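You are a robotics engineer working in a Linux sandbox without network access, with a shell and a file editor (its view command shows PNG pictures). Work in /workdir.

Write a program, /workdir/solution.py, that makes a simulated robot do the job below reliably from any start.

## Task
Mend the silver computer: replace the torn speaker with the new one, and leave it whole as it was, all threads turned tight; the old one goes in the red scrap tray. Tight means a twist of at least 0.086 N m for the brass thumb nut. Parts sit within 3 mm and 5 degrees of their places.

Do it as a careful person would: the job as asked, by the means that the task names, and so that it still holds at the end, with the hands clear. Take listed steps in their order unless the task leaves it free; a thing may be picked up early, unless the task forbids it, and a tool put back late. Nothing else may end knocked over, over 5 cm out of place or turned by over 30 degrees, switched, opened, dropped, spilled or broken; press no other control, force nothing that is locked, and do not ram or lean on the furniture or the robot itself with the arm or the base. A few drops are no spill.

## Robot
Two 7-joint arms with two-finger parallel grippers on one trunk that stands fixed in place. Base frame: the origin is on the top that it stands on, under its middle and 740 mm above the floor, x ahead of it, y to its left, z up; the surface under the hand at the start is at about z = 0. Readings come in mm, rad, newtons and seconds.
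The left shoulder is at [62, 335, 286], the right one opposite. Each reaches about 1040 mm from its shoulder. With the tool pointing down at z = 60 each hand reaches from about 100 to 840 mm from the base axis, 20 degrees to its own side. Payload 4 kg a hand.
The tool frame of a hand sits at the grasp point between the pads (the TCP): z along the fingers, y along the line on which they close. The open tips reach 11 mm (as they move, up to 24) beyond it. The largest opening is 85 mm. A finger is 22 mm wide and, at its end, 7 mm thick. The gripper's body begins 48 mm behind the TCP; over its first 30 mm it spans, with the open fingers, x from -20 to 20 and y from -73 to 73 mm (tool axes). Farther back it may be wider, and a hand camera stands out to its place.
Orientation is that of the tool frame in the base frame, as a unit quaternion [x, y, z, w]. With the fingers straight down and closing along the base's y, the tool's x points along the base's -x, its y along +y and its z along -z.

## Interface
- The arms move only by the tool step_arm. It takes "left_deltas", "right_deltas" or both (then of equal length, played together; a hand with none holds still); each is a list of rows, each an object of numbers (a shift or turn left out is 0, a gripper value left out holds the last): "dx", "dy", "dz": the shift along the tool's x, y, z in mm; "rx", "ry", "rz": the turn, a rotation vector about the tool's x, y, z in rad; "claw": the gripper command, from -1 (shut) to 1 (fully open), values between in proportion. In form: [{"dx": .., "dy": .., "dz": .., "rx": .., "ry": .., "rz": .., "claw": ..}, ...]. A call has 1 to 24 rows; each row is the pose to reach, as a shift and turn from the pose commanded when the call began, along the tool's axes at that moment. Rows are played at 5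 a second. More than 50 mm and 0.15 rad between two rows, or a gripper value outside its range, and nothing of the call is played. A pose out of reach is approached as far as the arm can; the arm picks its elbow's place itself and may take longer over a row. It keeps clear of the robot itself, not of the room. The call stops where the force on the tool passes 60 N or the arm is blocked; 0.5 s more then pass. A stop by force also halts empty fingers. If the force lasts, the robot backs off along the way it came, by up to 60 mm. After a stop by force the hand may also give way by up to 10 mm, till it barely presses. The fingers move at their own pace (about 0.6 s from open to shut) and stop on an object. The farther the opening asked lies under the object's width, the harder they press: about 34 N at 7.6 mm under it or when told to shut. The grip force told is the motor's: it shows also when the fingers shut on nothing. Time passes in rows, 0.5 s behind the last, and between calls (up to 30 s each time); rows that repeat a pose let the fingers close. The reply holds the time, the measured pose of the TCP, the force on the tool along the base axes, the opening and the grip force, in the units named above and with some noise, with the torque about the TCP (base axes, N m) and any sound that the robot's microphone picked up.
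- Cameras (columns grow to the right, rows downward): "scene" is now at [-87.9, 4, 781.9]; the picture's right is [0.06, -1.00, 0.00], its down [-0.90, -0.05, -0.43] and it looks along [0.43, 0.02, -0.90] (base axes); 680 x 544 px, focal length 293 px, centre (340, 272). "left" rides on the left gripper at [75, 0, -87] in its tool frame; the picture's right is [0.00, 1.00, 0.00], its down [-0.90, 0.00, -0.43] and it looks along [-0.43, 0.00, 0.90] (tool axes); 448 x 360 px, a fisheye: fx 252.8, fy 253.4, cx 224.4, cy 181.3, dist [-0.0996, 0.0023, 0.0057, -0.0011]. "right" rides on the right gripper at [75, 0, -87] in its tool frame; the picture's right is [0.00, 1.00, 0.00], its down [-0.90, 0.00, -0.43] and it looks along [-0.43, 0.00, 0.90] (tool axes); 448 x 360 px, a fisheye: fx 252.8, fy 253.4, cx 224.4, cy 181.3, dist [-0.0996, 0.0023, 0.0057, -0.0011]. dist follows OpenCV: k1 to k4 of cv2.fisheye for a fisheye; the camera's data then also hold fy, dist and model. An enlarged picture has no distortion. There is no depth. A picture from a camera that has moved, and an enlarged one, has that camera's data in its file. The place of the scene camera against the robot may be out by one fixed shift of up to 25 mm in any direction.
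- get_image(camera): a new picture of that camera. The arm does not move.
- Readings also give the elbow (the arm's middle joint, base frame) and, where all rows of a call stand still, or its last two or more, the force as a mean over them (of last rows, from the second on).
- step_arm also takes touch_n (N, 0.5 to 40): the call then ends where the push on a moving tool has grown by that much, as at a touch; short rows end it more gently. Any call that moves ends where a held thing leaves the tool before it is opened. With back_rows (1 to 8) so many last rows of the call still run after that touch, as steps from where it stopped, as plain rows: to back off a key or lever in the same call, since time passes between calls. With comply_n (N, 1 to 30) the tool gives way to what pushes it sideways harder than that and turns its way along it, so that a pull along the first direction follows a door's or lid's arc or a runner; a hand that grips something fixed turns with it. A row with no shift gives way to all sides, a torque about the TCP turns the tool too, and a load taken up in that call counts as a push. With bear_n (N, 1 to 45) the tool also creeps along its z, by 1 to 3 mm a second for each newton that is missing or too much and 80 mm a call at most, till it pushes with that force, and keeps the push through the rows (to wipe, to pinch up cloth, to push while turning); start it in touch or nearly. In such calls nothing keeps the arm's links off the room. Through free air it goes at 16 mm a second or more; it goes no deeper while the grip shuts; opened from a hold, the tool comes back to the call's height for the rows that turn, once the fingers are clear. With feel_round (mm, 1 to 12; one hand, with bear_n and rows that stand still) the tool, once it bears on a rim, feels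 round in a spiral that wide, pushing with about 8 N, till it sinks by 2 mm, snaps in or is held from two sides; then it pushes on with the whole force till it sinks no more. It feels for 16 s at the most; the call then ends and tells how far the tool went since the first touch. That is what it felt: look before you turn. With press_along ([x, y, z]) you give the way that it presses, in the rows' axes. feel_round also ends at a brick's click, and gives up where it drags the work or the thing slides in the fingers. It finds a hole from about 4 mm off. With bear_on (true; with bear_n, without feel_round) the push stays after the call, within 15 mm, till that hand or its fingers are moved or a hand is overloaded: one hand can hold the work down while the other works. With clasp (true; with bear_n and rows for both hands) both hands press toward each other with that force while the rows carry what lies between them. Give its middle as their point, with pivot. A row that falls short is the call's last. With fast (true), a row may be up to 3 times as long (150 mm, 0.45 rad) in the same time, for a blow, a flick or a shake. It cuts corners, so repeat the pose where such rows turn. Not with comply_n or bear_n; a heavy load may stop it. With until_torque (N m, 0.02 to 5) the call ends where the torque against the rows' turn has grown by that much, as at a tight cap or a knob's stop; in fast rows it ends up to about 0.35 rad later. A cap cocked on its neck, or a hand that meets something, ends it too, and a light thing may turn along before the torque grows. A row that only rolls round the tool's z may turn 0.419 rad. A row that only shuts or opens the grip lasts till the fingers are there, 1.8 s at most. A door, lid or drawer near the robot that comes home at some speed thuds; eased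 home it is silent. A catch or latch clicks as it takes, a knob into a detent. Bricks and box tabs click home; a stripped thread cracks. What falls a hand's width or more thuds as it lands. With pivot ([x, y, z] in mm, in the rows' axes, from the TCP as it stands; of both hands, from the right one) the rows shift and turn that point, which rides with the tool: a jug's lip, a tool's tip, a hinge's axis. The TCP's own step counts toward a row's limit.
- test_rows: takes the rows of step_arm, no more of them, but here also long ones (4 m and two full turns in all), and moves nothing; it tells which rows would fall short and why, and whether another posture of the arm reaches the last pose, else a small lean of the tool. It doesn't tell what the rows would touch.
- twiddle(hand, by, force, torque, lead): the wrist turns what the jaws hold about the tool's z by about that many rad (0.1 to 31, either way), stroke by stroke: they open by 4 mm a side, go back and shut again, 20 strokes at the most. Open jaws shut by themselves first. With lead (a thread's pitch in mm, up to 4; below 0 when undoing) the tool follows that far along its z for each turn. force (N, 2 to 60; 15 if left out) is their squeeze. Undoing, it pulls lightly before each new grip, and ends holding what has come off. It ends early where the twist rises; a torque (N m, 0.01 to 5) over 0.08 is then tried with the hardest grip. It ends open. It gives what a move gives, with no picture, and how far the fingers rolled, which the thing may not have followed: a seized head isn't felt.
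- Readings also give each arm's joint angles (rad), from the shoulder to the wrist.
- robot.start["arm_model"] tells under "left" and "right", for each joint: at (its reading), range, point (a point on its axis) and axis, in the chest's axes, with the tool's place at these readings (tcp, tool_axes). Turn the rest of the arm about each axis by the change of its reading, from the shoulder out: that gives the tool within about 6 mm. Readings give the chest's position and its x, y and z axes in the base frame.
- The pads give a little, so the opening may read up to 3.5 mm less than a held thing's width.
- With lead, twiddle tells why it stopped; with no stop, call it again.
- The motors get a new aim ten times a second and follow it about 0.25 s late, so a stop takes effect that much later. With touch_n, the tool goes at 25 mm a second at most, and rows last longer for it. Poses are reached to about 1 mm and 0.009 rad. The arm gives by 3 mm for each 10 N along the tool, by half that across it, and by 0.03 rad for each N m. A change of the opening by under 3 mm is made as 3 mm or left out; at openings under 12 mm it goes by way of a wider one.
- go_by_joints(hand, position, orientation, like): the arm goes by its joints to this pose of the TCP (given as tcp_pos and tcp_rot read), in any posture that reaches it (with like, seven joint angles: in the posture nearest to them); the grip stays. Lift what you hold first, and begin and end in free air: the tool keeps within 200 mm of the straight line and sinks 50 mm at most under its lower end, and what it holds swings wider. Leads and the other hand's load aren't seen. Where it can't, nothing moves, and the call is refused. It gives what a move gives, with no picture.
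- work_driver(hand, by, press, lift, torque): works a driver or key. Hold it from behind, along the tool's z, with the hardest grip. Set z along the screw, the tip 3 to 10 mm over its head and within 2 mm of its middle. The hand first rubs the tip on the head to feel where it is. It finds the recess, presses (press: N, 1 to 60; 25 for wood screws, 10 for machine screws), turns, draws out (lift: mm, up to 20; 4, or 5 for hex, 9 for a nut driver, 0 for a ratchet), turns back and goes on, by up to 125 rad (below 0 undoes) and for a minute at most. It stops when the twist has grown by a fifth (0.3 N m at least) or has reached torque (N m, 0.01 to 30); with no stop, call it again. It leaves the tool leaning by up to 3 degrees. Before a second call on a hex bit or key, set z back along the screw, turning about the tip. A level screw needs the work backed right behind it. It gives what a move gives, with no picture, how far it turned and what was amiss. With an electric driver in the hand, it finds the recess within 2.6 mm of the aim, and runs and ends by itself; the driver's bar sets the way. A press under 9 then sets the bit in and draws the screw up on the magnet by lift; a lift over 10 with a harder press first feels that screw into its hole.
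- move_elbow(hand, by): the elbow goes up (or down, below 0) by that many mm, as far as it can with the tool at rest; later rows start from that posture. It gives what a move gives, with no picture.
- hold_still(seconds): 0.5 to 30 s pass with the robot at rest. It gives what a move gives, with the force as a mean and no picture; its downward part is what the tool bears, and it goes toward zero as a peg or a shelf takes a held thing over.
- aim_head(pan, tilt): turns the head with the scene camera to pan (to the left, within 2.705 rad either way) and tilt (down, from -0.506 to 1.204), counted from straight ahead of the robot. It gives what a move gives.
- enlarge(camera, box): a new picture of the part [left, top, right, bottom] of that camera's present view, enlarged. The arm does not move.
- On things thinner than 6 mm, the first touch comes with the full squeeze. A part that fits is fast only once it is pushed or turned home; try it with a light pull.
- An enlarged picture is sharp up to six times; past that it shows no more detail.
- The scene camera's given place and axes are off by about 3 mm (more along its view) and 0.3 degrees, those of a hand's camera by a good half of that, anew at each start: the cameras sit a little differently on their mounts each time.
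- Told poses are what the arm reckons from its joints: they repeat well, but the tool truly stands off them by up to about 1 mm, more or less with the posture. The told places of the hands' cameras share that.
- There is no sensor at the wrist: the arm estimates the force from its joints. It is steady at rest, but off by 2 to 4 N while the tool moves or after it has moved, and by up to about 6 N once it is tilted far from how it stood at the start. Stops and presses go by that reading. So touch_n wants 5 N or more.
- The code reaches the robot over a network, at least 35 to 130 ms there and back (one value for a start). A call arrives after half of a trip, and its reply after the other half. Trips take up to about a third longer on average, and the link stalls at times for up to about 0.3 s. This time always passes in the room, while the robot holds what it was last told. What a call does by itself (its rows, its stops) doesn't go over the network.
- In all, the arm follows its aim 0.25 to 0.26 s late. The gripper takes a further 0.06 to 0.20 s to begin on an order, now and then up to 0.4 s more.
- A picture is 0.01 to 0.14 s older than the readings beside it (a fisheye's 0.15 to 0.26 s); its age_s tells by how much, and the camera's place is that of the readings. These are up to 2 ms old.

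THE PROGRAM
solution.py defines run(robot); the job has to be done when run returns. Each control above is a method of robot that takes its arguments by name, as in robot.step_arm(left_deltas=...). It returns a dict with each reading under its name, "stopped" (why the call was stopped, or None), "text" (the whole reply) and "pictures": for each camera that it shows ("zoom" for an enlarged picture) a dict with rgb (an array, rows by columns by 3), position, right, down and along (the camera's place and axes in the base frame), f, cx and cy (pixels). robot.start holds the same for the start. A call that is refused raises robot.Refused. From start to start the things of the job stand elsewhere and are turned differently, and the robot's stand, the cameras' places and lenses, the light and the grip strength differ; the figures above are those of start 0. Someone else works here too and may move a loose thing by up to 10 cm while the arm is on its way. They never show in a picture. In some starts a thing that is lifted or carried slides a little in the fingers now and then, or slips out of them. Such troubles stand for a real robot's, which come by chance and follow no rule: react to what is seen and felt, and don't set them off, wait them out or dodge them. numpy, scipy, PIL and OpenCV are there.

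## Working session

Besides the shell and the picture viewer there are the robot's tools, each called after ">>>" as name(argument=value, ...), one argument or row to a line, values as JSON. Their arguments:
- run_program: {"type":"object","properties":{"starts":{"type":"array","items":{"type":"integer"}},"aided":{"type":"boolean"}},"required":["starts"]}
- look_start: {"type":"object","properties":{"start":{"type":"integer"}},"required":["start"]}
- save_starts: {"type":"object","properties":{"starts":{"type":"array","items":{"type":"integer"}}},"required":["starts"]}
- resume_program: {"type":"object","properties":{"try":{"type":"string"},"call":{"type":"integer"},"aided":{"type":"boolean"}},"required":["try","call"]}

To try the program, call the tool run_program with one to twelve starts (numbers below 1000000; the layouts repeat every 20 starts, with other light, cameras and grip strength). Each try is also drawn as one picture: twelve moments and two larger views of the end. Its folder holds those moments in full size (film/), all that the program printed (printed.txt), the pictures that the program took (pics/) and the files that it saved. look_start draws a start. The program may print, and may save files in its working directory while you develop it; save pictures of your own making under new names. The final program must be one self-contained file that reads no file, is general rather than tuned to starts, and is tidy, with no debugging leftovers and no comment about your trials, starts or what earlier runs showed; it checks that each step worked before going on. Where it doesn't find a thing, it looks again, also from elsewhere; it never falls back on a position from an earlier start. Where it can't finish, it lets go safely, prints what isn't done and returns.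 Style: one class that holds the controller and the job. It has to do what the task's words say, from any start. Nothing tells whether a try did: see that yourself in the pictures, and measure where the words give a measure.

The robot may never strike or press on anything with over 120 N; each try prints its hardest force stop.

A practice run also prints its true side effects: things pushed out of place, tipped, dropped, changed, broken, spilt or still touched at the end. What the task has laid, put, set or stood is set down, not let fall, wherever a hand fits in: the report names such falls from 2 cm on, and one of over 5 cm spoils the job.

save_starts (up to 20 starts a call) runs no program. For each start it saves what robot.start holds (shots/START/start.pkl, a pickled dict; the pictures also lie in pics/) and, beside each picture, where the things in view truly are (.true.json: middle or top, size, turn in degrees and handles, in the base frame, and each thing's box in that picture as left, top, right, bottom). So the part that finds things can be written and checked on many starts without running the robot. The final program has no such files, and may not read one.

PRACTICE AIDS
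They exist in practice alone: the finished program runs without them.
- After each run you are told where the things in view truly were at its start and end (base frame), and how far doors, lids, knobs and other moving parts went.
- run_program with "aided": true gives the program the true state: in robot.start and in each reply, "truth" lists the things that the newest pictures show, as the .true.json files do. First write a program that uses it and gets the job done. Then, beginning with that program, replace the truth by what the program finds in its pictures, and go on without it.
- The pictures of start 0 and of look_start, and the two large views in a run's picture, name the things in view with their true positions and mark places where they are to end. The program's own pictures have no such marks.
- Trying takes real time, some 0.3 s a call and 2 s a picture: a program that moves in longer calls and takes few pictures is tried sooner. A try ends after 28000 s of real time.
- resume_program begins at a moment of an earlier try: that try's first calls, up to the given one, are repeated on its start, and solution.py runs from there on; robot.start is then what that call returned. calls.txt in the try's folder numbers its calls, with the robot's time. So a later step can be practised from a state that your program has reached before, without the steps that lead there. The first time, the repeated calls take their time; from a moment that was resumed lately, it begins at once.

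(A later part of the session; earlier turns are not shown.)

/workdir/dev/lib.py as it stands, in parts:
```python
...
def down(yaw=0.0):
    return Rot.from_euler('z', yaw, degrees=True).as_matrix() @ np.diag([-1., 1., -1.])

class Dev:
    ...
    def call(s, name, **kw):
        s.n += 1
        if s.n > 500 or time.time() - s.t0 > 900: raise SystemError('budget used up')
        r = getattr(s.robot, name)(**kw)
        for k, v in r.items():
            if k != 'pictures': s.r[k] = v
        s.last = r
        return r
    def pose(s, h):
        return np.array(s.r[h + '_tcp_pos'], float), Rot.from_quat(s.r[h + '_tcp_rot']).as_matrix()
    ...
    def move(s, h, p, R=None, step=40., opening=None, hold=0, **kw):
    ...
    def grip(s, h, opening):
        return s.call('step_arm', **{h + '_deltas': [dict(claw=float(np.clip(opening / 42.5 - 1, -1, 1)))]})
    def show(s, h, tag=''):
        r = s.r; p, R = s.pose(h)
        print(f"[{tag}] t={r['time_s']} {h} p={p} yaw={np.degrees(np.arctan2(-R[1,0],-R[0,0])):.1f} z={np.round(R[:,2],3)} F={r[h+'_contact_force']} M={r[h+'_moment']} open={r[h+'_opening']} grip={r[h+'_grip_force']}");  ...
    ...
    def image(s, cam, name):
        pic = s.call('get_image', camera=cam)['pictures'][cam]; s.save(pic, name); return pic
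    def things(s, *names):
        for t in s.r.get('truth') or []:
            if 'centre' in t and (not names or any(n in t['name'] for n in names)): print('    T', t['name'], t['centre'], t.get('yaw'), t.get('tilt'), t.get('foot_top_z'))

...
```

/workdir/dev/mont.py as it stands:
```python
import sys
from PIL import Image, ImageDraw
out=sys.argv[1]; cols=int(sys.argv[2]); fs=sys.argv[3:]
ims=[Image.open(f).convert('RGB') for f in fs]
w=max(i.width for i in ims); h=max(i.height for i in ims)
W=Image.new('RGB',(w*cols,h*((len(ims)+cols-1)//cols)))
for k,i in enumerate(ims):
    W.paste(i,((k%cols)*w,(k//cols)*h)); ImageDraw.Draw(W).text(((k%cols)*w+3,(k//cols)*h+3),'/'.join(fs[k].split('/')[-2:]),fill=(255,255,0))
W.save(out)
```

```bash
cd /workdir; R=$(ls -d runs/* | tail -1); cat $R/printed.txt | cut -c1-300 | grep -v "299.0, 130" | head -100;  python3 dev/mont.py pics/m3.png 4 $R/held.png $R/on*.png $R/end.png
```

```text
[] t=76.6 right p=[202.9 132.2  75.1] yaw=79.8 z=[-0.    -0.003 -1.   ] F=[-0.1, -1.6, 1.2] M=[0.25, -0.06, 0.11] open=23.1 grip=0.0
[down] t=78.2 right p=[202.2 131.2  53.5] yaw=79.9 z=[-0.    -0.003 -1.   ] F=[-0.8, -0.1, 1.5] M=[-0.13, -0.35, 0.18] open=23.1 grip=0.1
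[roll -6.3] t=84.4 right p=[202.9 131.   54.4] yaw=80.3 z=[ 0.006  0.002 -1.   ] F=[1.6, -1.4, 2.2] M=[0.1, -0.33, 0.04] open=14.5 grip=34.3
     real 16.1 [0.609, 1.236, -1.365, 1.688, 1.258, 1.339, 2.316] [6.283, -0.698]
    T brass thumb nut [203.0, 130.0, 34.0] -87.0 0 [29.0, 38.0]
[roll 6.3] t=90.3 right p=[201.8 130.6  53.7] yaw=79.9 z=[ 0.  0. -1.] F=[0.0, 0.6, 0.8] M=[-0.2, -0.1, 0.03] open=23.6 grip=0.2
     real 11.6 [1.819, 0.892, 0.92, 1.737, -0.852, 0.965, -2.302] [0.0, -6.283]
[roll -6.3] t=97.2 right p=[202.7 130.3  54.5] yaw=80.0 z=[ 0.003 -0.    -1.   ] F=[-0.5, -3.3, 2.1] M=[-0.08, -0.42, -0.03] open=14.8 grip=33.9
     real 16.9 [0.656, 1.084, -1.154, 1.688, 1.091, 1.15, 2.407] [6.283, -0.698]
    T brass thumb nut [202.0, 130.0, 34.0] -98.0 0 [30.0, 39.0]
    T brass thumb nut [298.0, 130.0, 33.0] -90.0 0 [28.0, 37.0]
[roll 6.3] t=103.2 right p=[201.4 131.2  54.3] yaw=80.1 z=[ 0.  0. -1.] F=[0.5, 0.3, 1.1] M=[-0.05, 0.05, 0.06] open=22.8 grip=0.1
     real 10.6 [1.808, 0.88, 0.895, 1.735, -0.831, 0.951, -2.314] [0.175, -6.283]
[roll -6.3] t=109.9 right p=[202.6 130.9  55. ] yaw=80.0 z=[ 0.003  0.003 -1.   ] F=[2.0, -0.7, 0.9] M=[0.02, -0.2, 0.13] open=14.8 grip=33.7
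     real 17.0 [0.648, 1.098, -1.176, 1.688, 1.11, 1.166, 2.395] [6.283, -0.698]
    T brass thumb nut [202.0, 130.0, 35.0] -97.0 0 [31.0, 40.0]
    T brass thumb nut [298.0, 130.0, 33.0] -90.0 0 [28.0, 37.0]
[roll 6.3] t=115.8 right p=[201.6 130.7  55. ] yaw=79.7 z=[ 0.004  0.001 -1.   ] F=[-0.4, -0.2, 0.3] M=[0.01, -0.23, -0.03] open=22.8 grip=0.1
     real 9.6 [1.799, 0.869, 0.874, 1.738, -0.812, 0.935, -2.335] [0.175, -6.283]
[roll -6.3] t=122.9 right p=[202.5 130.7  56.7] yaw=80.2 z=[ 0.003 -0.    -1.   ] F=[0.6, -0.8, 2.2] M=[-0.13, -0.46, 0.05] open=14.8 grip=33.6
     real 14.4 [0.625, 1.164, -1.278, 1.684, 1.183, 1.258, 2.354] [6.283, -0.698]
    T brass thumb nut [202.0, 130.0, 36.0] -96.0 0 [31.0, 40.0]
    T brass thumb nut [298.0, 130.0, 33.0] -90.0 0 [28.0, 37.0]
[roll 6.3] t=128.9 right p=[202.5 130.4  55.8] yaw=79.6 z=[ 0.001 -0.002 -1.   ] F=[-0.8, -0.2, 0.5] M=[0.01, -0.19, 0.06] open=22.8 grip=0.1
     real 7.9 [1.81, 0.881, 0.902, 1.733, -0.831, 0.96, -2.321] [0.175, -6.283]
[roll -6.3] t=135.6 right p=[202.7 130.4  57.2] yaw=80.5 z=[-0.001  0.002 -1.   ] F=[-0.1, -2.2, 2.6] M=[-0.02, -0.24, 0.03] open=14.8 grip=33.9
     real 11.8 [0.653, 1.075, -1.152, 1.688, 1.079, 1.145, 2.421] [6.283, -0.698]
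    T brass thumb nut [202.0, 130.0, 36.0] -95.0 0 [32.0, 41.0]
    T brass thumb nut [298.0, 130.0, 33.0] -90.0 0 [28.0, 37.0]
[pull] t=137.0 right p=[202.7 130.4  57.2] yaw=80.2 z=[ 0.002  0.001 -1.   ] F=[-0.2, -0.7, -0.3] M=[0.0, -0.16, 0.02] open=14.8 grip=34.2
      >> stopped in row 4 (right hand): the force on the tool changed by as much as was asked; the commanded pose now lies on the row's line, as far along as the tool got
[roll 6.3] t=143.7 right p=[201.9 131.   57.8] yaw=79.8 z=[ 0.     0.003 -1.   ] F=[-0.5, 0.1, 1.0] M=[-0.12, -0.23, -0.01] open=22.8 grip=0.0
     real 6.1 [1.829, 0.89, 0.937, 1.737, -0.859, 0.977, -2.295] [0.0, -6.283]
[roll -6.3] t=150.6 right p=[202.6 130.8  59.1] yaw=80.2 z=[ 0.     0.003 -1.   ] F=[0.8, -1.3, 2.2] M=[-0.02, -0.12, 0.05] open=14.8 grip=33.8
     real 13.6 [0.62, 1.169, -1.293, 1.682, 1.187, 1.271, 2.353] [6.283, -0.698]
    T brass thumb nut [202.0, 130.0, 37.0] -93.0 0 [33.0, 42.0]
    T brass thumb nut [298.0, 130.0, 33.0] -90.0 0 [28.0, 37.0]
[pull] t=151.9 right p=[202.6 130.8  59.1] yaw=80.2 z=[ 0.002  0.001 -1.   ] F=[0.3, -0.1, 0.3] M=[-0.01, 0.02, 0.05] open=14.8 grip=33.7
      >> stopped in row 4 (right hand): the force on the tool changed by as much as was asked; the commanded pose now lies on the row's line, as far along as the tool got
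[roll 6.3] t=158.8 right p=[202.2 131.   59.4] yaw=80.0 z=[ 0.003 -0.    -1.   ] F=[-0.8, -0.3, -0.9] M=[-0.1, -0.21, -0.01] open=22.8 grip=0.1
     real 7.1 [1.819, 0.878, 0.916, 1.731, -0.831, 0.967, -2.314] [0.0, -6.283]
[roll -6.3] t=165.7 right p=[202.3 131.5  60.5] yaw=80.3 z=[-0.001  0.004 -1.   ] F=[0.1, -1.0, 3.4] M=[-0.02, -0.18, 0.02] open=14.8 grip=33.9
     real 12.4 [0.642, 1.096, -1.194, 1.684, 1.105, 1.182, 2.402] [6.283, -0.698]
    T brass thumb nut [202.0, 131.0, 37.0] -93.0 0 [33.0, 42.0]
    T brass thumb nut [298.0, 130.0, 33.0] -90.0 0 [28.0, 37.0]
[pull] t=167.2 right p=[202.1 130.7  67. ] yaw=80.0 z=[-0.001  0.004 -1.   ] F=[-0.9, -0.9, -2.1] M=[0.02, -0.24, -0.14] open=14.8 grip=33.8
off True 7
    T brass thumb nut [202.0, 130.0, 43.0] -93.0 0 [39.0, 48.0]
    T brass thumb nut [298.0, 130.0, 33.0] -90.0 0 [28.0, 37.0]
[on] t=169.5 right p=[202.5 130.8  60.5] yaw=80.0 z=[-0.001  0.002 -1.   ] F=[-0.5, -0.7, 1.1] M=[0.12, -0.25, 0.11] open=14.8 grip=33.9
      >> stopped in row 8 (right hand): the force on the tool changed by as much as was asked; the commanded pose now lies on the row's line, as far along as the tool got
    T brass thumb nut [202.0, 130.0, 37.0] -91.0 0 [33.0, 42.0]
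    T brass thumb nut [298.0, 130.0, 33.0] -90.0 0 [28.0, 37.0]
[roll 6.3] t=171.7 right p=[202.6 130.7  60.4] yaw=5.8 z=[-0.002  0.002 -1.   ] F=[0.6, -0.1, 1.6] M=[-0.16, -0.03, 0.03] open=14.8 grip=33.9
      >> stopped in row 5 (right hand): the torque grew by the amount asked; the commanded pose is now the measured one
     real 4.5 [0.941, 0.784, -0.524, 1.695, 0.51, 0.803, 1.545] [5.585, -1.92]
[pull] t=172.9 right p=[202.6 130.7  60.4] yaw=5.8 z=[-0.002  0.002 -1.   ] F=[0.3, 0.0, 0.9] M=[-0.15, -0.01, 0.03] open=14.8 grip=34.0
      >> stopped in row 3 (right hand): the force on the tool changed by as much as was asked; the commanded pose now lies on the row's line, as far along as the tool got
    T brass thumb nut [202.0, 130.0, 37.0] -164.0 0 [33.0, 42.0]
    T brass thumb nut [298.0, 130.0, 33.0] -90.0 0 [28.0, 37.0]
[tw] t=209.5 right p=[202.1 130.9  59.6] yaw=152.7 z=[-0.004  0.001 -1.   ] F=[-0.2, -1.2, 0.7] M=[0.1, -0.21, 0.04] open=23.1 grip=0.1
      >> fingers rolled: 10.001 | strokes: 4
46.10271120071411 [1.466, 0.721, 0.309, 1.719, -0.305, 0.749, -1.48]
    T brass thumb nut [202.0, 130.0, 36.0] -7.0 0 [31.0, 40.0]
    T brass thumb nut [298.0, 130.0, 33.0] -90.0 0 [28.0, 37.0]
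235.56302070617676
```

```bash
cd /workdir; cat > dev/e7.py <<'EOF'
def run(robot):
    d = Dev(robot); h='right'
    T={t['name']:t for t in robot.start['truth'] if 'centre' in t}
    pickle.dump(robot.start['truth'],open('truth.pkl','wb'))
    c=np.array(T['speaker bracket']['centre'][:2]+[0.])
    d.move('left', [400, 540, 350], down(0))
    d.move(h, [350, -50, 250], down(-90))
    for i,(yaw,p) in enumerate([(-180,[-10,0,150]),(0,[10,0,150])]):
        d.move(h, c+p, down(yaw), hold=1); d.show(h)
        d.look(h,c+[0,0,30],100,f'v{i}')
    if abs(c[0]-251)<2 and abs(c[1]-130)<2:
        for v in [(5,0,0),(-5,0,0)]*4+[(0.2,0,0)]*4+[(0,0,0)]*2+[(0,0,1)]*3+[(0,0.5,0)]*3:
            d.call('step_arm',right_deltas=[dict(dx=v[0],dy=v[1],dz=v[2])]); print(v, d.r['right_tcp_pos'], d.r['right_tcp_rot'])
        for v in [(0.002,0,0)]*4+[(0,0,0.002)]*3+[(0,0,0.05),(0,0,-0.05)]*2:
            d.call('step_arm',right_deltas=[dict(rx=v[0],ry=v[1],rz=v[2])]); print(v, d.r['right_tcp_pos'], d.r['right_tcp_rot'])
    s=np.array(T['new speaker']['centre'][:2]+[0.])
    d.move(h, [330,-150,200], down(0)); d.show(h)
    d.image(h,'n0'); d.look(h,s+[0,0,18],110,'n1')
    print(time.time()-d.t0)
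EOF
cat dev/lib.py dev/e7.py > solution.py
```

```text
(no output)
```

>>> run_program(
  starts=[1,2,3,4,5,18],
  aided=true,
)

```text
start 1: the program ran to its end; ended at 18 s after 10 calls; force stops 0; side effects: none; picture: runs/010_start1/film.png
truly, at the start (base frame, mm): new speaker middle [173.0, -146.0, 14.0], turned 160.0 degrees; speaker bracket middle [201.0, 130.0, 30.0], turned -90.0 degrees; brass thumb nut middle [153.0, 130.0, 33.0], turned -90.0 degrees; brass thumb nut middle [249.0, 130.0, 33.0], turned -90.0 degrees; green speaker guard middle [216.0, 61.0, 23.0], turned -90.0 degrees; white speaker link middle [237.0, 183.0, 30.0], turned -90.0 degrees; torn speaker middle [203.0, 115.0, 20.0], turned -90.0 degrees; red scrap tray top [386.0, -141.0, 12.0], turned -90.0 degrees; red scrap tray middle [386.0, -141.0, 18.0], turned -90.0 degrees; speaker leaflet middle [567.0, 170.0, 133.0], turned -90.0 degrees; silver computer middle [259.0, 189.0, 22.0], turned -90.0 degrees; repair work board middle [301.0, 159.0, 4.0], turned -90.0 degrees
truly, at the end (base frame, mm): new speaker middle [173.0, -146.0, 14.0], turned 160.0 degrees; speaker bracket middle [201.0, 130.0, 30.0], turned -90.0 degrees; brass thumb nut middle [153.0, 130.0, 33.0], turned -90.0 degrees; brass thumb nut middle [249.0, 130.0, 33.0], turned -90.0 degrees; green speaker guard middle [216.0, 61.0, 23.0], turned -90.0 degrees; white speaker link middle [237.0, 183.0, 30.0], turned -90.0 degrees; torn speaker middle [203.0, 115.0, 20.0], turned -90.0 degrees; red scrap tray top [386.0, -141.0, 12.0], turned -90.0 degrees; red scrap tray middle [386.0, -141.0, 18.0], turned -90.0 degrees; repair work board middle [301.0, 159.0, 4.0], turned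 -90.0 degrees; purple cloth middle [325.0, 710.0, 14.0], its own corners [[208.0, 761.0, 12.0], [230.0, 651.0, 1.0], [376.0, 612.0, 1.0], [414.0, 821.0, 1.0]], 34% lying open; silver computer middle [259.0, 189.0, 22.0], turned -90.0 degrees; speaker leaflet middle [567.0, 170.0, 133.0], turned -90.0 degrees
[] t=9.1 right p=[192.4 130.8 150.4] yaw=179.9 z=[ 0. -0. -1.] F=[0.4, -1.3, 0.5] M=[0.24, 0.07, -0.11] open=85.2 grip=0.0
[] t=15.6 right p=[210.7 130.4 150.3] yaw=-0.1 z=[-0.002 -0.004 -1.   ] F=[-0.3, -0.1, -0.4] M=[0.01, -0.04, -0.02] open=85.2 grip=0.2
[] t=18.0 right p=[ 329.6 -151.1  199.9] yaw=-0.0 z=[ 0.     0.006 -1.   ] F=[-1.1, 1.1, -1.4] M=[-0.33, -0.17, -0.05] open=85.2 grip=0.2
17.243309497833252

start 2: the program ran to its end; ended at 40 s after 41 calls; force stops 0; side effects: none; picture: runs/010_start2/film.png
truly, at the start (base frame, mm): new speaker middle [240.0, -178.0, 14.0], turned 48.0 degrees; speaker bracket middle [251.0, 130.0, 30.0], turned -90.0 degrees; brass thumb nut middle [203.0, 130.0, 33.0], turned -90.0 degrees; brass thumb nut middle [299.0, 130.0, 33.0], turned -90.0 degrees; green speaker guard middle [266.0, 61.0, 23.0], turned -90.0 degrees; white speaker link middle [287.0, 183.0, 30.0], turned -90.0 degrees; torn speaker middle [253.0, 115.0, 20.0], turned -90.0 degrees; red scrap tray top [436.0, -141.0, 12.0], turned -90.0 degrees; red scrap tray middle [436.0, -141.0, 18.0], turned -90.0 degrees; silver computer middle [309.0, 189.0, 22.0], turned -90.0 degrees; repair work board middle [351.0, 159.0, 4.0], turned -90.0 degrees; speaker leaflet middle [625.0, 197.0, 133.0], turned -89.0 degrees
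truly, at the end (base frame, mm): new speaker middle [240.0, -178.0, 14.0], turned 48.0 degrees; speaker bracket middle [251.0, 130.0, 30.0], turned -90.0 degrees; brass thumb nut middle [203.0, 130.0, 33.0], turned -90.0 degrees; brass thumb nut middle [299.0, 130.0, 33.0], turned -90.0 degrees; green speaker guard middle [266.0, 61.0, 23.0], turned -90.0 degrees; white speaker link middle [287.0, 183.0, 30.0], turned -90.0 degrees; torn speaker middle [253.0, 115.0, 20.0], turned -90.0 degrees; red scrap tray top [436.0, -141.0, 12.0], turned -90.0 degrees; red scrap tray middle [436.0, -141.0, 18.0], turned -90.0 degrees; repair work board middle [351.0, 159.0, 4.0], turned -90.0 degrees; purple cloth middle [375.0, 710.0, 14.0], its own corners [[257.0, 761.0, 12.0], [280.0, 652.0, 1.0], [426.0, 612.0, 1.0], [464.0, 821.0, 1.0]], 34% lying open; silver computer middle [309.0, 189.0, 22.0], turned -90.0 degrees
[] t=8.2 right p=[240.1 129.7 150.2] yaw=-179.9 z=[-0.004 -0.    -1.   ] F=[0.6, -0.1, -0.2] M=[-0.19, 0.08, 0.1] open=85.0 grip=0.2
[] t=14.5 right p=[260.8 130.2 149.9] yaw=0.0 z=[ 0.002 -0.002 -1.   ] F=[1.0, -0.1, 1.0] M=[-0.13, 0.15, -0.02] open=85.0 grip=0.0
(5, 0, 0) [255.8, 130.3, 149.8] [0.001, 1.0, -0.001, 0.002]
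(-5, 0, 0) [260.8, 130.5, 149.9] [0.001, 1.0, -0.001, 0.001]
(5, 0, 0) [256.5, 129.9, 149.5] [0.0, 1.0, -0.001, 0.002]
(-5, 0, 0) [261.4, 129.9, 149.7] [0.001, 1.0, -0.001, 0.001]
(5, 0, 0) [256.3, 130.1, 149.3] [0.0, 1.0, -0.001, 0.002]
(-5, 0, 0) [261.3, 129.8, 149.5] [0.001, 1.0, -0.001, 0.001]
(5, 0, 0) [256.5, 130.3, 149.2] [0.0, 1.0, -0.001, 0.002]
(-5, 0, 0) [261.6, 130.0, 149.5] [0.001, 1.0, -0.001, 0.001]
(0.2, 0, 0) [261.2, 130.0, 149.3] [0.001, 1.0, -0.001, 0.001]
(0.2, 0, 0) [261.3, 130.0, 149.4] [0.001, 1.0, -0.001, 0.001]
(0.2, 0, 0) [260.0, 129.8, 149.4] [0.001, 1.0, -0.001, 0.001]
(0.2, 0, 0) [260.2, 129.8, 149.6] [0.001, 1.0, -0.001, 0.002]
(0, 0, 0) [260.2, 129.8, 149.5] [0.001, 1.0, -0.001, 0.001]
(0, 0, 0) [260.2, 129.8, 149.5] [0.001, 1.0, -0.001, 0.001]
(0, 0, 1) [260.0, 129.9, 148.5] [0.001, 1.0, -0.001, 0.002]
(0, 0, 1) [260.1, 129.9, 147.5] [0.001, 1.0, -0.001, 0.002]
(0, 0, 1) [260.0, 129.8, 146.3] [0.001, 1.0, -0.001, 0.002]
(0, 0.5, 0) [259.8, 131.0, 147.1] [0.001, 1.0, -0.001, 0.001]
(0, 0.5, 0) [260.0, 130.8, 147.1] [0.001, 1.0, -0.001, 0.001]
(0, 0.5, 0) [259.7, 131.9, 147.0] [0.001, 1.0, -0.001, 0.001]
(0.002, 0, 0) [259.7, 131.8, 146.9] [0.001, 1.0, -0.001, 0.001]
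(0.002, 0, 0) [260.1, 132.1, 146.2] [0.001, 1.0, -0.005, 0.002]
(0.002, 0, 0) [260.1, 132.1, 146.3] [0.001, 1.0, -0.005, 0.002]
(0.002, 0, 0) [260.1, 132.1, 146.3] [0.001, 1.0, -0.005, 0.002]
(0, 0, 0.002) [260.1, 132.1, 146.3] [0.001, 1.0, -0.005, 0.002]
(0, 0, 0.002) [260.1, 132.0, 146.3] [0.001, 1.0, -0.005, 0.002]
(0, 0, 0.002) [260.1, 132.1, 146.3] [0.001, 1.0, -0.005, 0.002]
(0, 0, 0.05) [259.9, 132.1, 146.2] [0.027, 1.0, -0.005, 0.002]
(0, 0, -0.05) [259.9, 131.2, 146.4] [0.004, 1.0, -0.004, 0.002]
(0, 0, 0.05) [259.9, 131.5, 146.3] [0.028, 1.0, -0.005, 0.002]
(0, 0, -0.05) [260.0, 131.6, 146.4] [0.003, 1.0, -0.004, 0.002]
[] t=40.3 right p=[ 330.  -149.8  201.7] yaw=-0.0 z=[ 0.    -0.004 -1.   ] F=[1.9, 0.3, 0.2] M=[-0.09, 0.31, 0.15] open=85.0 grip=0.0
38.396597385406494

start 3: the program ran to its end; ended at 18 s after 10 calls; force stops 0; side effects: none; picture: runs/010_start3/film.png
truly, at the start (base frame, mm): new speaker middle [213.0, -72.0, 14.0], turned -125.0 degrees; speaker bracket middle [251.0, 180.0, 30.0], turned -90.0 degrees; brass thumb nut middle [203.0, 180.0, 33.0], turned -90.0 degrees; brass thumb nut middle [299.0, 180.0, 33.0], turned -90.0 degrees; green speaker guard middle [266.0, 111.0, 23.0], turned -90.0 degrees; white speaker link middle [287.0, 233.0, 30.0], turned -90.0 degrees; torn speaker middle [252.0, 165.0, 20.0], turned -90.0 degrees; red scrap tray top [436.0, -91.0, 12.0], turned -90.0 degrees; speaker leaflet middle [629.0, 231.0, 133.0], turned -90.0 degrees; silver computer middle [309.0, 239.0, 22.0], turned -90.0 degrees; repair work board middle [351.0, 209.0, 4.0], turned -90.0 degrees; red scrap tray middle [436.0, -91.0, 18.0], turned -90.0 degrees
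truly, at the end (base frame, mm): new speaker middle [213.0, -72.0, 14.0], turned -125.0 degrees; speaker bracket middle [251.0, 180.0, 30.0], turned -90.0 degrees; brass thumb nut middle [203.0, 180.0, 33.0], turned -90.0 degrees; brass thumb nut middle [299.0, 180.0, 33.0], turned -90.0 degrees; green speaker guard middle [266.0, 111.0, 23.0], turned -90.0 degrees; white speaker link middle [287.0, 233.0, 30.0], turned -90.0 degrees; torn speaker middle [252.0, 165.0, 20.0], turned -90.0 degrees; red scrap tray top [436.0, -91.0, 12.0], turned -90.0 degrees; red scrap tray middle [436.0, -91.0, 18.0], turned -90.0 degrees; purple cloth middle [375.0, 760.0, 14.0], its own corners [[257.0, 811.0, 12.0], [280.0, 702.0, 1.0], [426.0, 662.0, 1.0], [464.0, 871.0, 1.0]], 34% lying open; repair work board middle [351.0, 209.0, 4.0], turned -90.0 degrees; silver computer middle [309.0, 239.0, 22.0], turned -90.0 degrees
[] t=8.0 right p=[241.  181.  150.1] yaw=-180.0 z=[ 0.002  0.    -1.   ] F=[-0.5, -2.7, 0.6] M=[0.41, -0.3, 0.0] open=85.1 grip=0.1
[] t=14.1 right p=[260.4 180.7 149.9] yaw=-0.3 z=[ 0.  0. -1.] F=[0.5, 0.3, -1.1] M=[0.06, -0.06, 0.03] open=85.1 grip=0.0
[] t=17.4 right p=[ 330.6 -149.4  199.9] yaw=-0.2 z=[ 0.002  0.002 -1.   ] F=[-0.4, -2.4, -1.5] M=[0.25, -0.18, -0.05] open=85.1 grip=0.0
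17.43174409866333

start 4: the program ran to its end; ended at 17 s after 10 calls; force stops 0; side effects: none; picture: runs/010_start4/film.png
truly, at the start (base frame, mm): new speaker middle [153.0, -98.0, 14.0], turned -74.0 degrees; speaker bracket middle [201.0, 180.0, 30.0], turned -90.0 degrees; brass thumb nut middle [153.0, 180.0, 33.0], turned -90.0 degrees; brass thumb nut middle [249.0, 180.0, 33.0], turned -90.0 degrees; green speaker guard middle [216.0, 111.0, 23.0], turned -90.0 degrees; white speaker link middle [237.0, 233.0, 30.0], turned -90.0 degrees; torn speaker middle [203.0, 165.0, 20.0], turned -90.0 degrees; red scrap tray top [386.0, -91.0, 12.0], turned -90.0 degrees; speaker leaflet middle [575.0, 245.0, 133.0], turned -88.0 degrees; red scrap tray middle [386.0, -91.0, 18.0], turned -90.0 degrees; purple cloth middle [325.0, 760.0, 14.0], its own corners [[208.0, 811.0, 12.0], [230.0, 701.0, 1.0], [376.0, 662.0, 1.0], [414.0, 871.0, 1.0]], 34% lying open; silver computer middle [259.0, 239.0, 22.0], turned -90.0 degrees; repair work board middle [301.0, 209.0, 4.0], turned -90.0 degrees
truly, at the end (base frame, mm): new speaker middle [153.0, -98.0, 14.0], turned -74.0 degrees; speaker bracket middle [201.0, 180.0, 30.0], turned -90.0 degrees; brass thumb nut middle [153.0, 180.0, 33.0], turned -90.0 degrees; brass thumb nut middle [249.0, 180.0, 33.0], turned -90.0 degrees; green speaker guard middle [216.0, 111.0, 23.0], turned -90.0 degrees; white speaker link middle [237.0, 233.0, 30.0], turned -90.0 degrees; torn speaker middle [203.0, 165.0, 20.0], turned -90.0 degrees; red scrap tray top [386.0, -91.0, 12.0], turned -90.0 degrees; red scrap tray middle [386.0, -91.0, 18.0], turned -90.0 degrees; purple cloth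 middle [325.0, 760.0, 14.0], its own corners [[208.0, 811.0, 12.0], [230.0, 701.0, 1.0], [376.0, 662.0, 1.0], [414.0, 871.0, 1.0]], 34% lying open; repair work board middle [301.0, 209.0, 4.0], turned -90.0 degrees; speaker leaflet middle [575.0, 245.0, 133.0], turned -88.0 degrees; silver computer middle [259.0, 239.0, 22.0], turned -90.0 degrees
[] t=7.5 right p=[190.6 179.8 150.5] yaw=-179.8 z=[ 0.006 -0.002 -1.   ] F=[0.0, -0.1, -0.1] M=[-0.05, -0.31, -0.07] open=85.2 grip=0.2
[] t=13.7 right p=[211.5 180.3 149.6] yaw=-0.2 z=[ 0.     0.004 -1.   ] F=[0.5, -0.5, 0.5] M=[0.04, -0.15, -0.05] open=85.2 grip=0.1
[] t=16.4 right p=[ 329.5 -149.9  201.2] yaw=-0.2 z=[-0.004 -0.002 -1.   ] F=[0.4, 0.4, -0.9] M=[-0.18, -0.1, -0.08] open=85.2 grip=0.0
18.25215744972229

start 5: the program ran to its end; ended at 18 s after 10 calls; force stops 0; side effects: none; picture: runs/010_start5/film.png
truly, at the start (base frame, mm): new speaker middle [249.0, -177.0, 14.0], turned -71.0 degrees; speaker bracket middle [251.0, 80.0, 30.0], turned -90.0 degrees; brass thumb nut middle [203.0, 80.0, 33.0], turned -90.0 degrees; brass thumb nut middle [299.0, 80.0, 33.0], turned -90.0 degrees; green speaker guard middle [266.0, 11.0, 23.0], turned -90.0 degrees; white speaker link middle [287.0, 133.0, 30.0], turned -90.0 degrees; torn speaker middle [253.0, 65.0, 20.0], turned -90.0 degrees; red scrap tray top [436.0, -191.0, 12.0], turned -90.0 degrees; speaker leaflet middle [623.0, 106.0, 133.0], turned -90.0 degrees; red scrap tray middle [436.0, -191.0, 18.0], turned -90.0 degrees; silver computer middle [309.0, 139.0, 22.0], turned -90.0 degrees; repair work board middle [351.0, 109.0, 4.0], turned -90.0 degrees
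truly, at the end (base frame, mm): new speaker middle [249.0, -177.0, 14.0], turned -71.0 degrees; speaker bracket middle [251.0, 80.0, 30.0], turned -90.0 degrees; brass thumb nut middle [203.0, 80.0, 33.0], turned -90.0 degrees; brass thumb nut middle [299.0, 80.0, 33.0], turned -90.0 degrees; green speaker guard middle [266.0, 11.0, 23.0], turned -90.0 degrees; white speaker link middle [287.0, 133.0, 30.0], turned -90.0 degrees; torn speaker middle [253.0, 65.0, 20.0], turned -90.0 degrees; red scrap tray top [436.0, -191.0, 12.0], turned -90.0 degrees; red scrap tray middle [436.0, -191.0, 18.0], turned -90.0 degrees; repair work board middle [351.0, 109.0, 4.0], turned -90.0 degrees; silver computer middle [309.0, 139.0, 22.0], turned -90.0 degrees; purple cloth middle [375.0, 660.0, 14.0], its own corners [[257.0, 711.0, 12.0], [280.0, 602.0, 1.0], [426.0, 562.0, 1.0], [464.0, 771.0, 1.0]], 34% lying open; speaker leaflet middle [623.0, 106.0, 133.0], turned -90.0 degrees
[] t=9.4 right p=[241.   80.3 151. ] yaw=-179.8 z=[-0.006  0.002 -1.   ] F=[-0.2, 1.0, 1.4] M=[-0.37, -0.03, -0.29] open=85.1 grip=0.1
[] t=15.6 right p=[261.2  79.6 150.6] yaw=-0.2 z=[ 0.002  0.004 -1.   ] F=[-1.5, 2.6, 2.4] M=[-0.62, -0.39, -0.28] open=85.1 grip=0.0
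[] t=17.8 right p=[ 329.2 -149.6  200.8] yaw=-0.1 z=[ 0.004  0.002 -1.   ] F=[0.4, 3.3, 0.9] M=[-0.61, 0.04, -0.4] open=85.1 grip=0.2
19.29674768447876

start 18: the program ran to its end; ended at 19 s after 10 calls; force stops 0; side effects: none; picture: runs/010_start18/film.png
truly, at the start (base frame, mm): new speaker middle [172.0, -198.0, 14.0], turned 78.0 degrees; speaker bracket middle [201.0, 80.0, 30.0], turned -90.0 degrees; brass thumb nut middle [153.0, 80.0, 33.0], turned -90.0 degrees; brass thumb nut middle [249.0, 80.0, 33.0], turned -90.0 degrees; green speaker guard middle [216.0, 11.0, 23.0], turned -90.0 degrees; white speaker link middle [237.0, 133.0, 30.0], turned -90.0 degrees; torn speaker middle [203.0, 65.0, 20.0], turned -90.0 degrees; red scrap tray top [386.0, -191.0, 12.0], turned -90.0 degrees; red scrap tray middle [386.0, -191.0, 18.0], turned -90.0 degrees; speaker leaflet middle [574.0, 117.0, 133.0], turned -90.0 degrees; repair work board middle [301.0, 109.0, 4.0], turned -90.0 degrees; silver computer middle [259.0, 139.0, 22.0], turned -90.0 degrees
truly, at the end (base frame, mm): new speaker middle [172.0, -198.0, 14.0], turned 78.0 degrees; speaker bracket middle [201.0, 80.0, 30.0], turned -90.0 degrees; brass thumb nut middle [153.0, 80.0, 33.0], turned -90.0 degrees; brass thumb nut middle [249.0, 80.0, 33.0], turned -90.0 degrees; green speaker guard middle [216.0, 11.0, 23.0], turned -90.0 degrees; white speaker link middle [237.0, 133.0, 30.0], turned -90.0 degrees; torn speaker middle [203.0, 65.0, 20.0], turned -90.0 degrees; red scrap tray top [386.0, -191.0, 12.0], turned -90.0 degrees; red scrap tray middle [386.0, -191.0, 18.0], turned -90.0 degrees; repair work board middle [301.0, 109.0, 4.0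], turned -90.0 degrees; silver computer middle [259.0, 139.0, 22.0], turned -90.0 degrees; purple cloth middle [325.0, 660.0, 14.0], its own corners [[207.0, 711.0, 12.0], [230.0, 602.0, 1.0], [376.0, 562.0, 1.0], [414.0, 771.0, 1.0]], 34% lying open; speaker leaflet middle [574.0, 117.0, 133.0], turned -90.0 degrees
[] t=10.0 right p=[189.7  78.1 150. ] yaw=-179.7 z=[-0.006 -0.006 -1.   ] F=[-2.3, 1.5, -0.1] M=[-0.09, -0.61, 0.19] open=85.2 grip=0.1
[] t=16.2 right p=[211.3  80.1 149.9] yaw=0.1 z=[ 0.    -0.002 -1.   ] F=[-2.8, 1.9, -0.3] M=[-0.4, -0.4, 0.0] open=85.2 grip=0.0
[] t=18.4 right p=[ 330.5 -150.8  200.4] yaw=0.2 z=[-0.     0.002 -1.   ] F=[-2.2, 1.4, 0.9] M=[-0.23, -0.34, 0.22] open=85.2 grip=0.0
15.231510639190674
```

```bash
cd /workdir; ls -ld --time-style=full-iso runs/01*; tail -qn1 runs/01*/printed.txt; cat runs/*_start2/printed.txt | cut -c1-200;  python3 dev/mont.py pics/m3.png 6 runs/01*/v0.png runs/01*/v1.png runs/01*/n1.png
```

```text
drwxr-xr-x 4 agent agent 4096 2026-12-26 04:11:02.495461887 +0000 runs/010_start1
drwxr-xr-x 4 agent agent 4096 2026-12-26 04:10:59.839461805 +0000 runs/010_start18
drwxr-xr-x 4 agent agent 4096 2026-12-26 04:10:44.659461336 +0000 runs/010_start2
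drwxr-xr-x 4 agent agent 4096 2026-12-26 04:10:36.259461076 +0000 runs/010_start3
drwxr-xr-x 4 agent agent 4096 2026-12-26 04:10:34.095461009 +0000 runs/010_start4
drwxr-xr-x 4 agent agent 4096 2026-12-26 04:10:37.715461121 +0000 runs/010_start5
17.243309497833252
15.231510639190674
38.396597385406494
17.43174409866333
18.25215744972229
19.29674768447876
[] t=8.2 right p=[240.1 129.7 150.2] yaw=-179.9 z=[-0.004 -0.    -1.   ] F=[0.6, -0.1, -0.2] M=[-0.19, 0.08, 0.1] open=85.0 grip=0.2
[] t=14.5 right p=[260.8 130.2 149.9] yaw=0.0 z=[ 0.002 -0.002 -1.   ] F=[1.0, -0.1, 1.0] M=[-0.13, 0.15, -0.02] open=85.0 grip=0.0
(5, 0, 0) [255.8, 130.3, 149.8] [0.001, 1.0, -0.001, 0.002]
(-5, 0, 0) [260.8, 130.5, 149.9] [0.001, 1.0, -0.001, 0.001]
(5, 0, 0) [256.5, 129.9, 149.5] [0.0, 1.0, -0.001, 0.002]
(-5, 0, 0) [261.4, 129.9, 149.7] [0.001, 1.0, -0.001, 0.001]
(5, 0, 0) [256.3, 130.1, 149.3] [0.0, 1.0, -0.001, 0.002]
(-5, 0, 0) [261.3, 129.8, 149.5] [0.001, 1.0, -0.001, 0.001]
(5, 0, 0) [256.5, 130.3, 149.2] [0.0, 1.0, -0.001, 0.002]
(-5, 0, 0) [261.6, 130.0, 149.5] [0.001, 1.0, -0.001, 0.001]
(0.2, 0, 0) [261.2, 130.0, 149.3] [0.001, 1.0, -0.001, 0.001]
(0.2, 0, 0) [261.3, 130.0, 149.4] [0.001, 1.0, -0.001, 0.001]
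(0.2, 0, 0) [260.0, 129.8, 149.4] [0.001, 1.0, -0.001, 0.001]
(0.2, 0, 0) [260.2, 129.8, 149.6] [0.001, 1.0, -0.001, 0.002]
(0, 0, 0) [260.2, 129.8, 149.5] [0.001, 1.0, -0.001, 0.001]
(0, 0, 0) [260.2, 129.8, 149.5] [0.001, 1.0, -0.001, 0.001]
(0, 0, 1) [260.0, 129.9, 148.5] [0.001, 1.0, -0.001, 0.002]
(0, 0, 1) [260.1, 129.9, 147.5] [0.001, 1.0, -0.001, 0.002]
(0, 0, 1) [260.0, 129.8, 146.3] [0.001, 1.0, -0.001, 0.002]
(0, 0.5, 0) [259.8, 131.0, 147.1] [0.001, 1.0, -0.001, 0.001]
(0, 0.5, 0) [260.0, 130.8, 147.1] [0.001, 1.0, -0.001, 0.001]
(0, 0.5, 0) [259.7, 131.9, 147.0] [0.001, 1.0, -0.001, 0.001]
(0.002, 0, 0) [259.7, 131.8, 146.9] [0.001, 1.0, -0.001, 0.001]
(0.002, 0, 0) [260.1, 132.1, 146.2] [0.001, 1.0, -0.005, 0.002]
(0.002, 0, 0) [260.1, 132.1, 146.3] [0.001, 1.0, -0.005, 0.002]
(0.002, 0, 0) [260.1, 132.1, 146.3] [0.001, 1.0, -0.005, 0.002]
(0, 0, 0.002) [260.1, 132.1, 146.3] [0.001, 1.0, -0.005, 0.002]
(0, 0, 0.002) [260.1, 132.0, 146.3] [0.001, 1.0, -0.005, 0.002]
(0, 0, 0.002) [260.1, 132.1, 146.3] [0.001, 1.0, -0.005, 0.002]
(0, 0, 0.05) [259.9, 132.1, 146.2] [0.027, 1.0, -0.005, 0.002]
(0, 0, -0.05) [259.9, 131.2, 146.4] [0.004, 1.0, -0.004, 0.002]
(0, 0, 0.05) [259.9, 131.5, 146.3] [0.028, 1.0, -0.005, 0.002]
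(0, 0, -0.05) [260.0, 131.6, 146.4] [0.003, 1.0, -0.004, 0.002]
[] t=40.3 right p=[ 330.  -149.8  201.7] yaw=-0.0 z=[ 0.    -0.004 -1.   ] F=[1.9, 0.3, 0.2] M=[-0.09, 0.31, 0.15] open=85.0 grip=0.0
38.396597385406494
```

View /workdir/pics/m3.png

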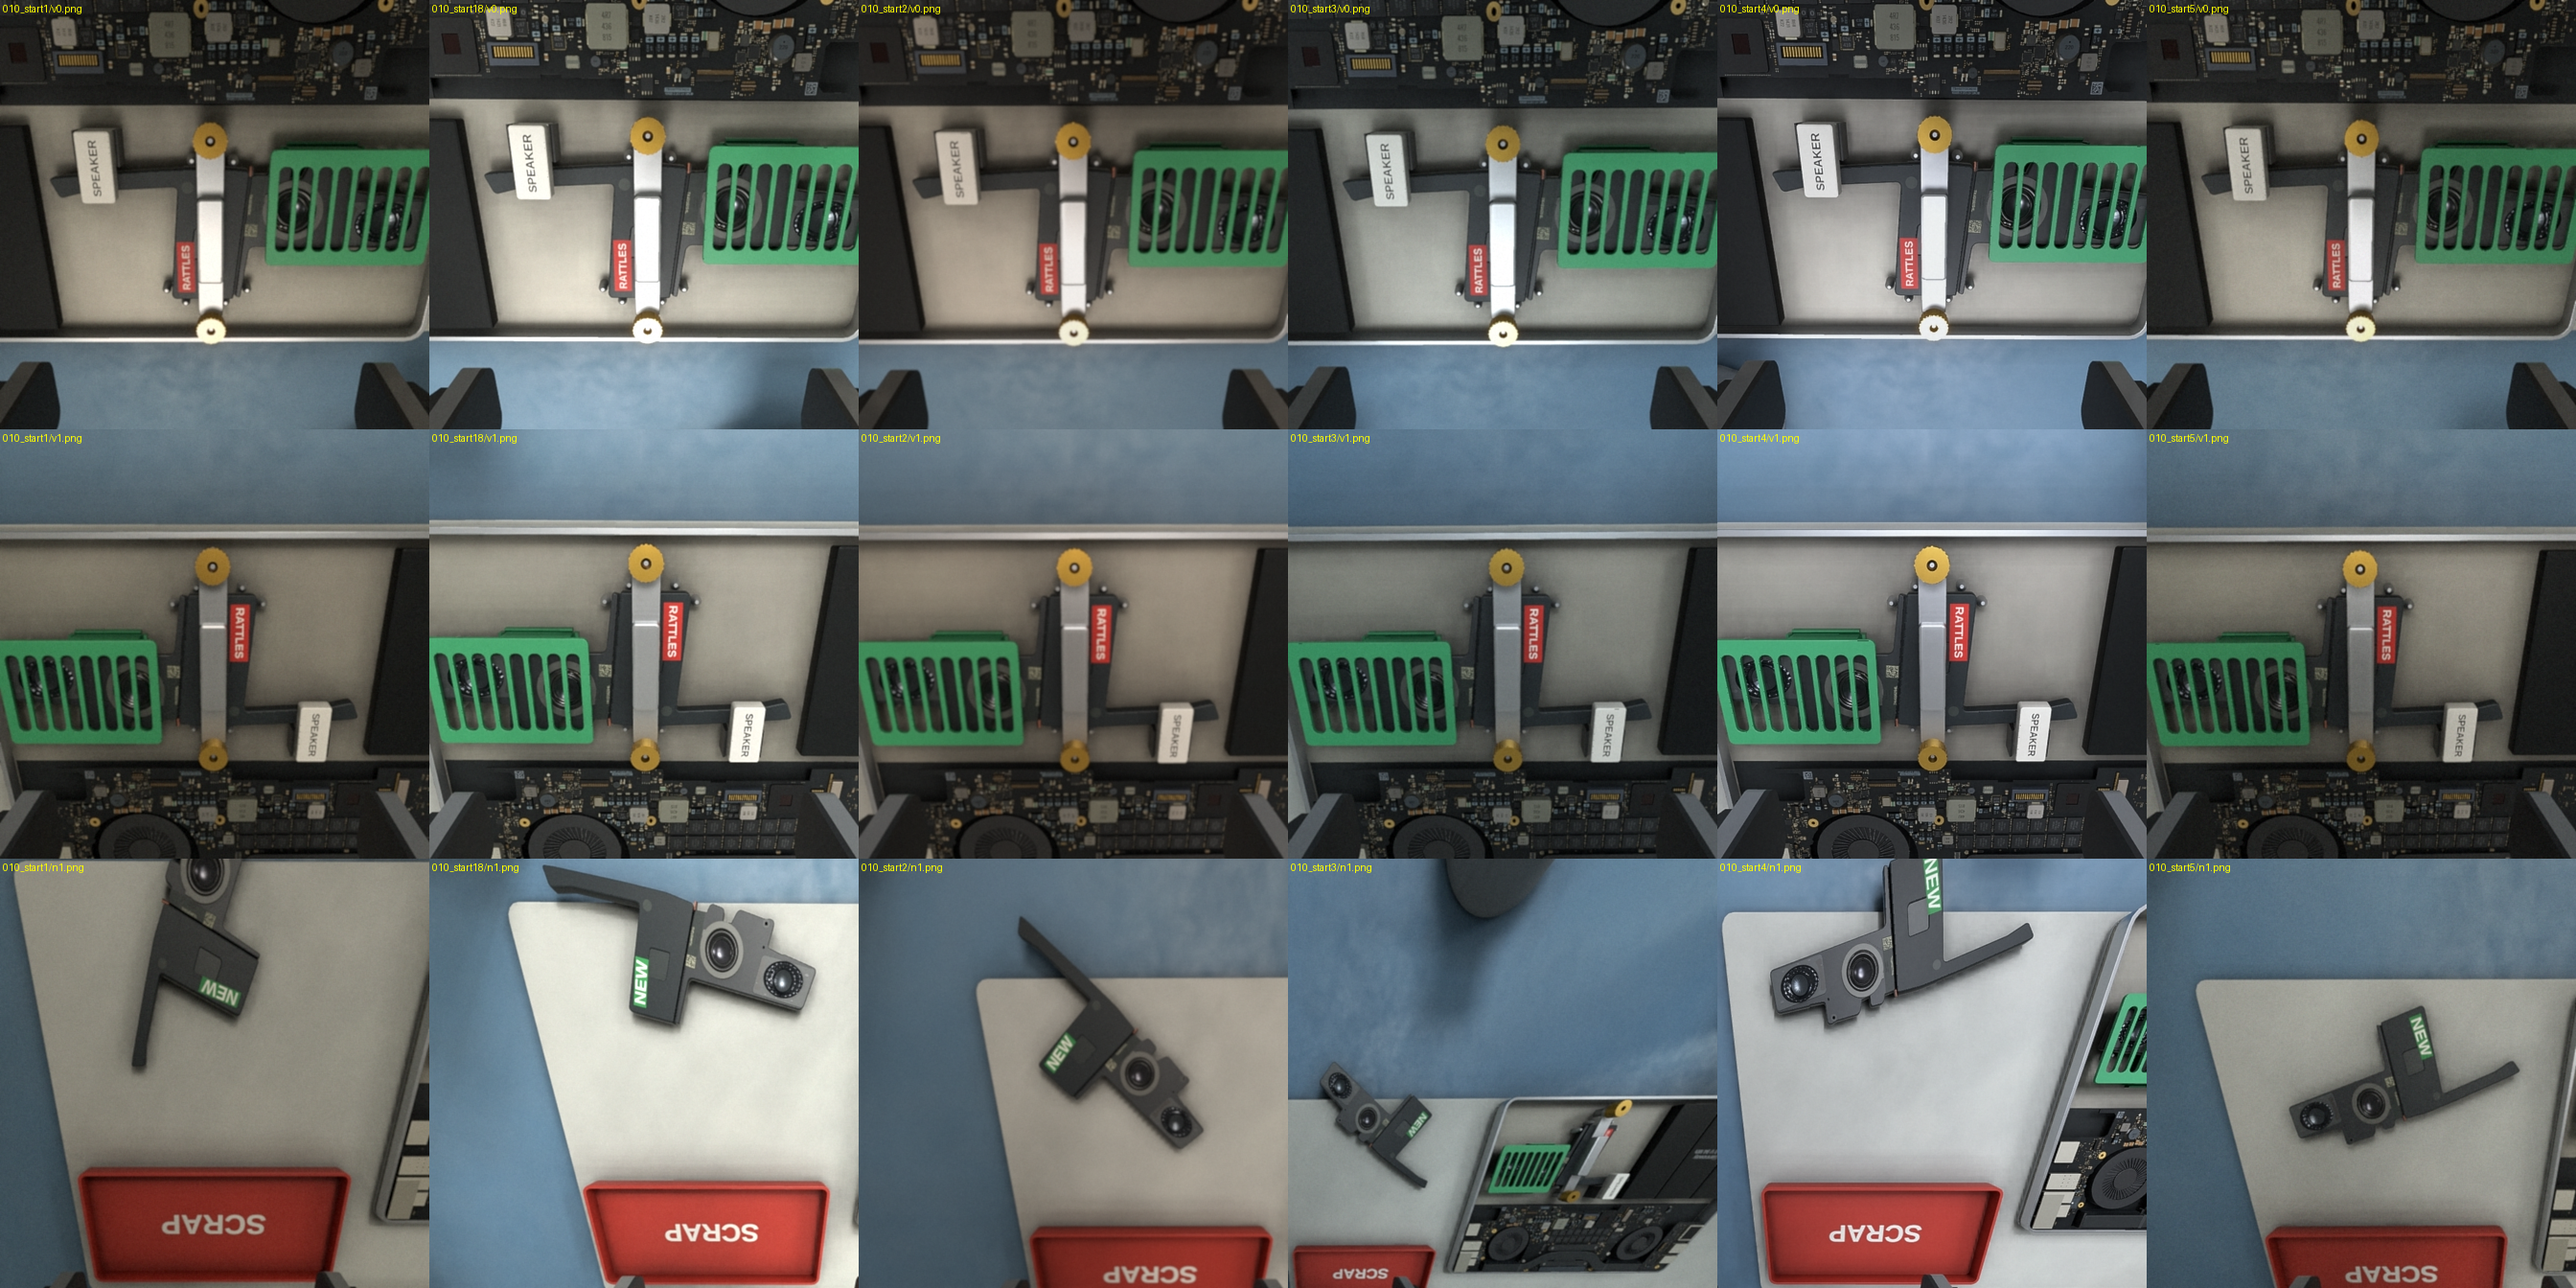

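```bash
cd /workdir; cat > dev/e8.py <<'EOF'
def run(robot):
    d = Dev(robot); h='right'
    def roll(a, per=0.418, pre=None, **kw):
        n=int(np.ceil(abs(a)/per)); rows=[dict(rz=a*(i+1)/n) for i in range(n)]
        if pre is not None: rows=[dict(claw=pre/42.5-1)]+rows
        d.call('step_arm',right_deltas=rows,**kw)
    T=2*np.pi
    for (x,y),park in [((202.3,130.9),(470,100)),((298.3,130.9),(470,190))]:
        R=down(-280)
        d.move(h,[x,y,75],R,opening=23,hold=2)
        d.move(h,[x,y,29.5+24.3],R,step=5,touch_n=6); d.show(h,'down')
        for k in range(8):
            roll(-T,pre=0)
            if k>=6:
                z=d.pose(h)[0][2]
                d.rel(h,[0,0,7],step=1.5,touch_n=5); d.show(h,'pull')
                if not d.last['stopped']: break
                d.rel(h,[0,0,z-d.pose(h)[0][2]])
            roll(T,pre=23)
            d.move(h,[x,y,53.8+0.7*(k+1)],R)
        d.rel(h,[0,0,15],step=5)
        roll(3.0); R=down(-90)
        d.move(h,[park[0],park[1],85],R,step=25); d.show(h,'over')
        d.look(h,[park[0],park[1],65],40,'nut_held%d'%x)
        d.move(h,[park[0],park[1],40],R,step=8)
        d.move(h,[park[0],park[1],25],R,step=1.5,touch_n=5); d.show(h,'set'); 
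        d.grip(h,28); d.rel(h,[0,0,50],step=10)
        d.look(h,[park[0],park[1],15],70,'nut_park%d'%x); d.things('nut','computer')
    for i,(yaw,p) in enumerate([(0,[270,130,100]),(-180,[230,130,100])]):
        d.move(h, np.array(p), down(yaw), opening=85)
        d.look(h,[251,130,30],95,f'b{i}_brk'); d.look(h,[203 if i==0 else 299,130,30],30,f'b{i}_stud')
    R=down(-180); x,y=250.3,130.9
    d.move(h,[x,y,75],R,opening=24,hold=2)
    d.move(h,[x,y,27.5+24.3],R,step=5,touch_n=6); d.show(h,'down')
    d.grip(h,0); d.show(h,'grip')
    d.look(h,[x,y,30],120,'brk_0')
    d.rel(h,[0,0,12],step=1.5,touch_n=8); d.show(h,'lift')
    d.rel(h,[0,0,20],step=5); d.look(h,[x,y,60],120,'brk_1'); d.things('bracket')
    R=down(-90); park=(495,130)
    d.move(h,[park[0],park[1],85],R,step=25); d.move(h,[park[0],park[1],42],R,step=8)
    d.move(h,[park[0],park[1],25],R,step=1.5,touch_n=5); d.show(h,'set'); 
    d.grip(h,24); d.rel(h,[0,0,60],step=10)
    d.look(h,[park[0],park[1],15],110,'brk_2'); d.things('bracket')
    for i,(yaw,p) in enumerate([(-180,[230,115,130]),(-90,[250,100,130]),(0,[270,115,130])]):
        d.move(h, np.array(p), down(yaw), opening=85)
        d.look(h,[253,115,24],135,f'c{i}_all'); d.look(h,[253,135,24],60,f'c{i}_box')
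    d.things(); print(d.n, time.time()-d.t0)
EOF
cat dev/lib.py dev/e8.py > solution.py
```

```text
(no output)
```

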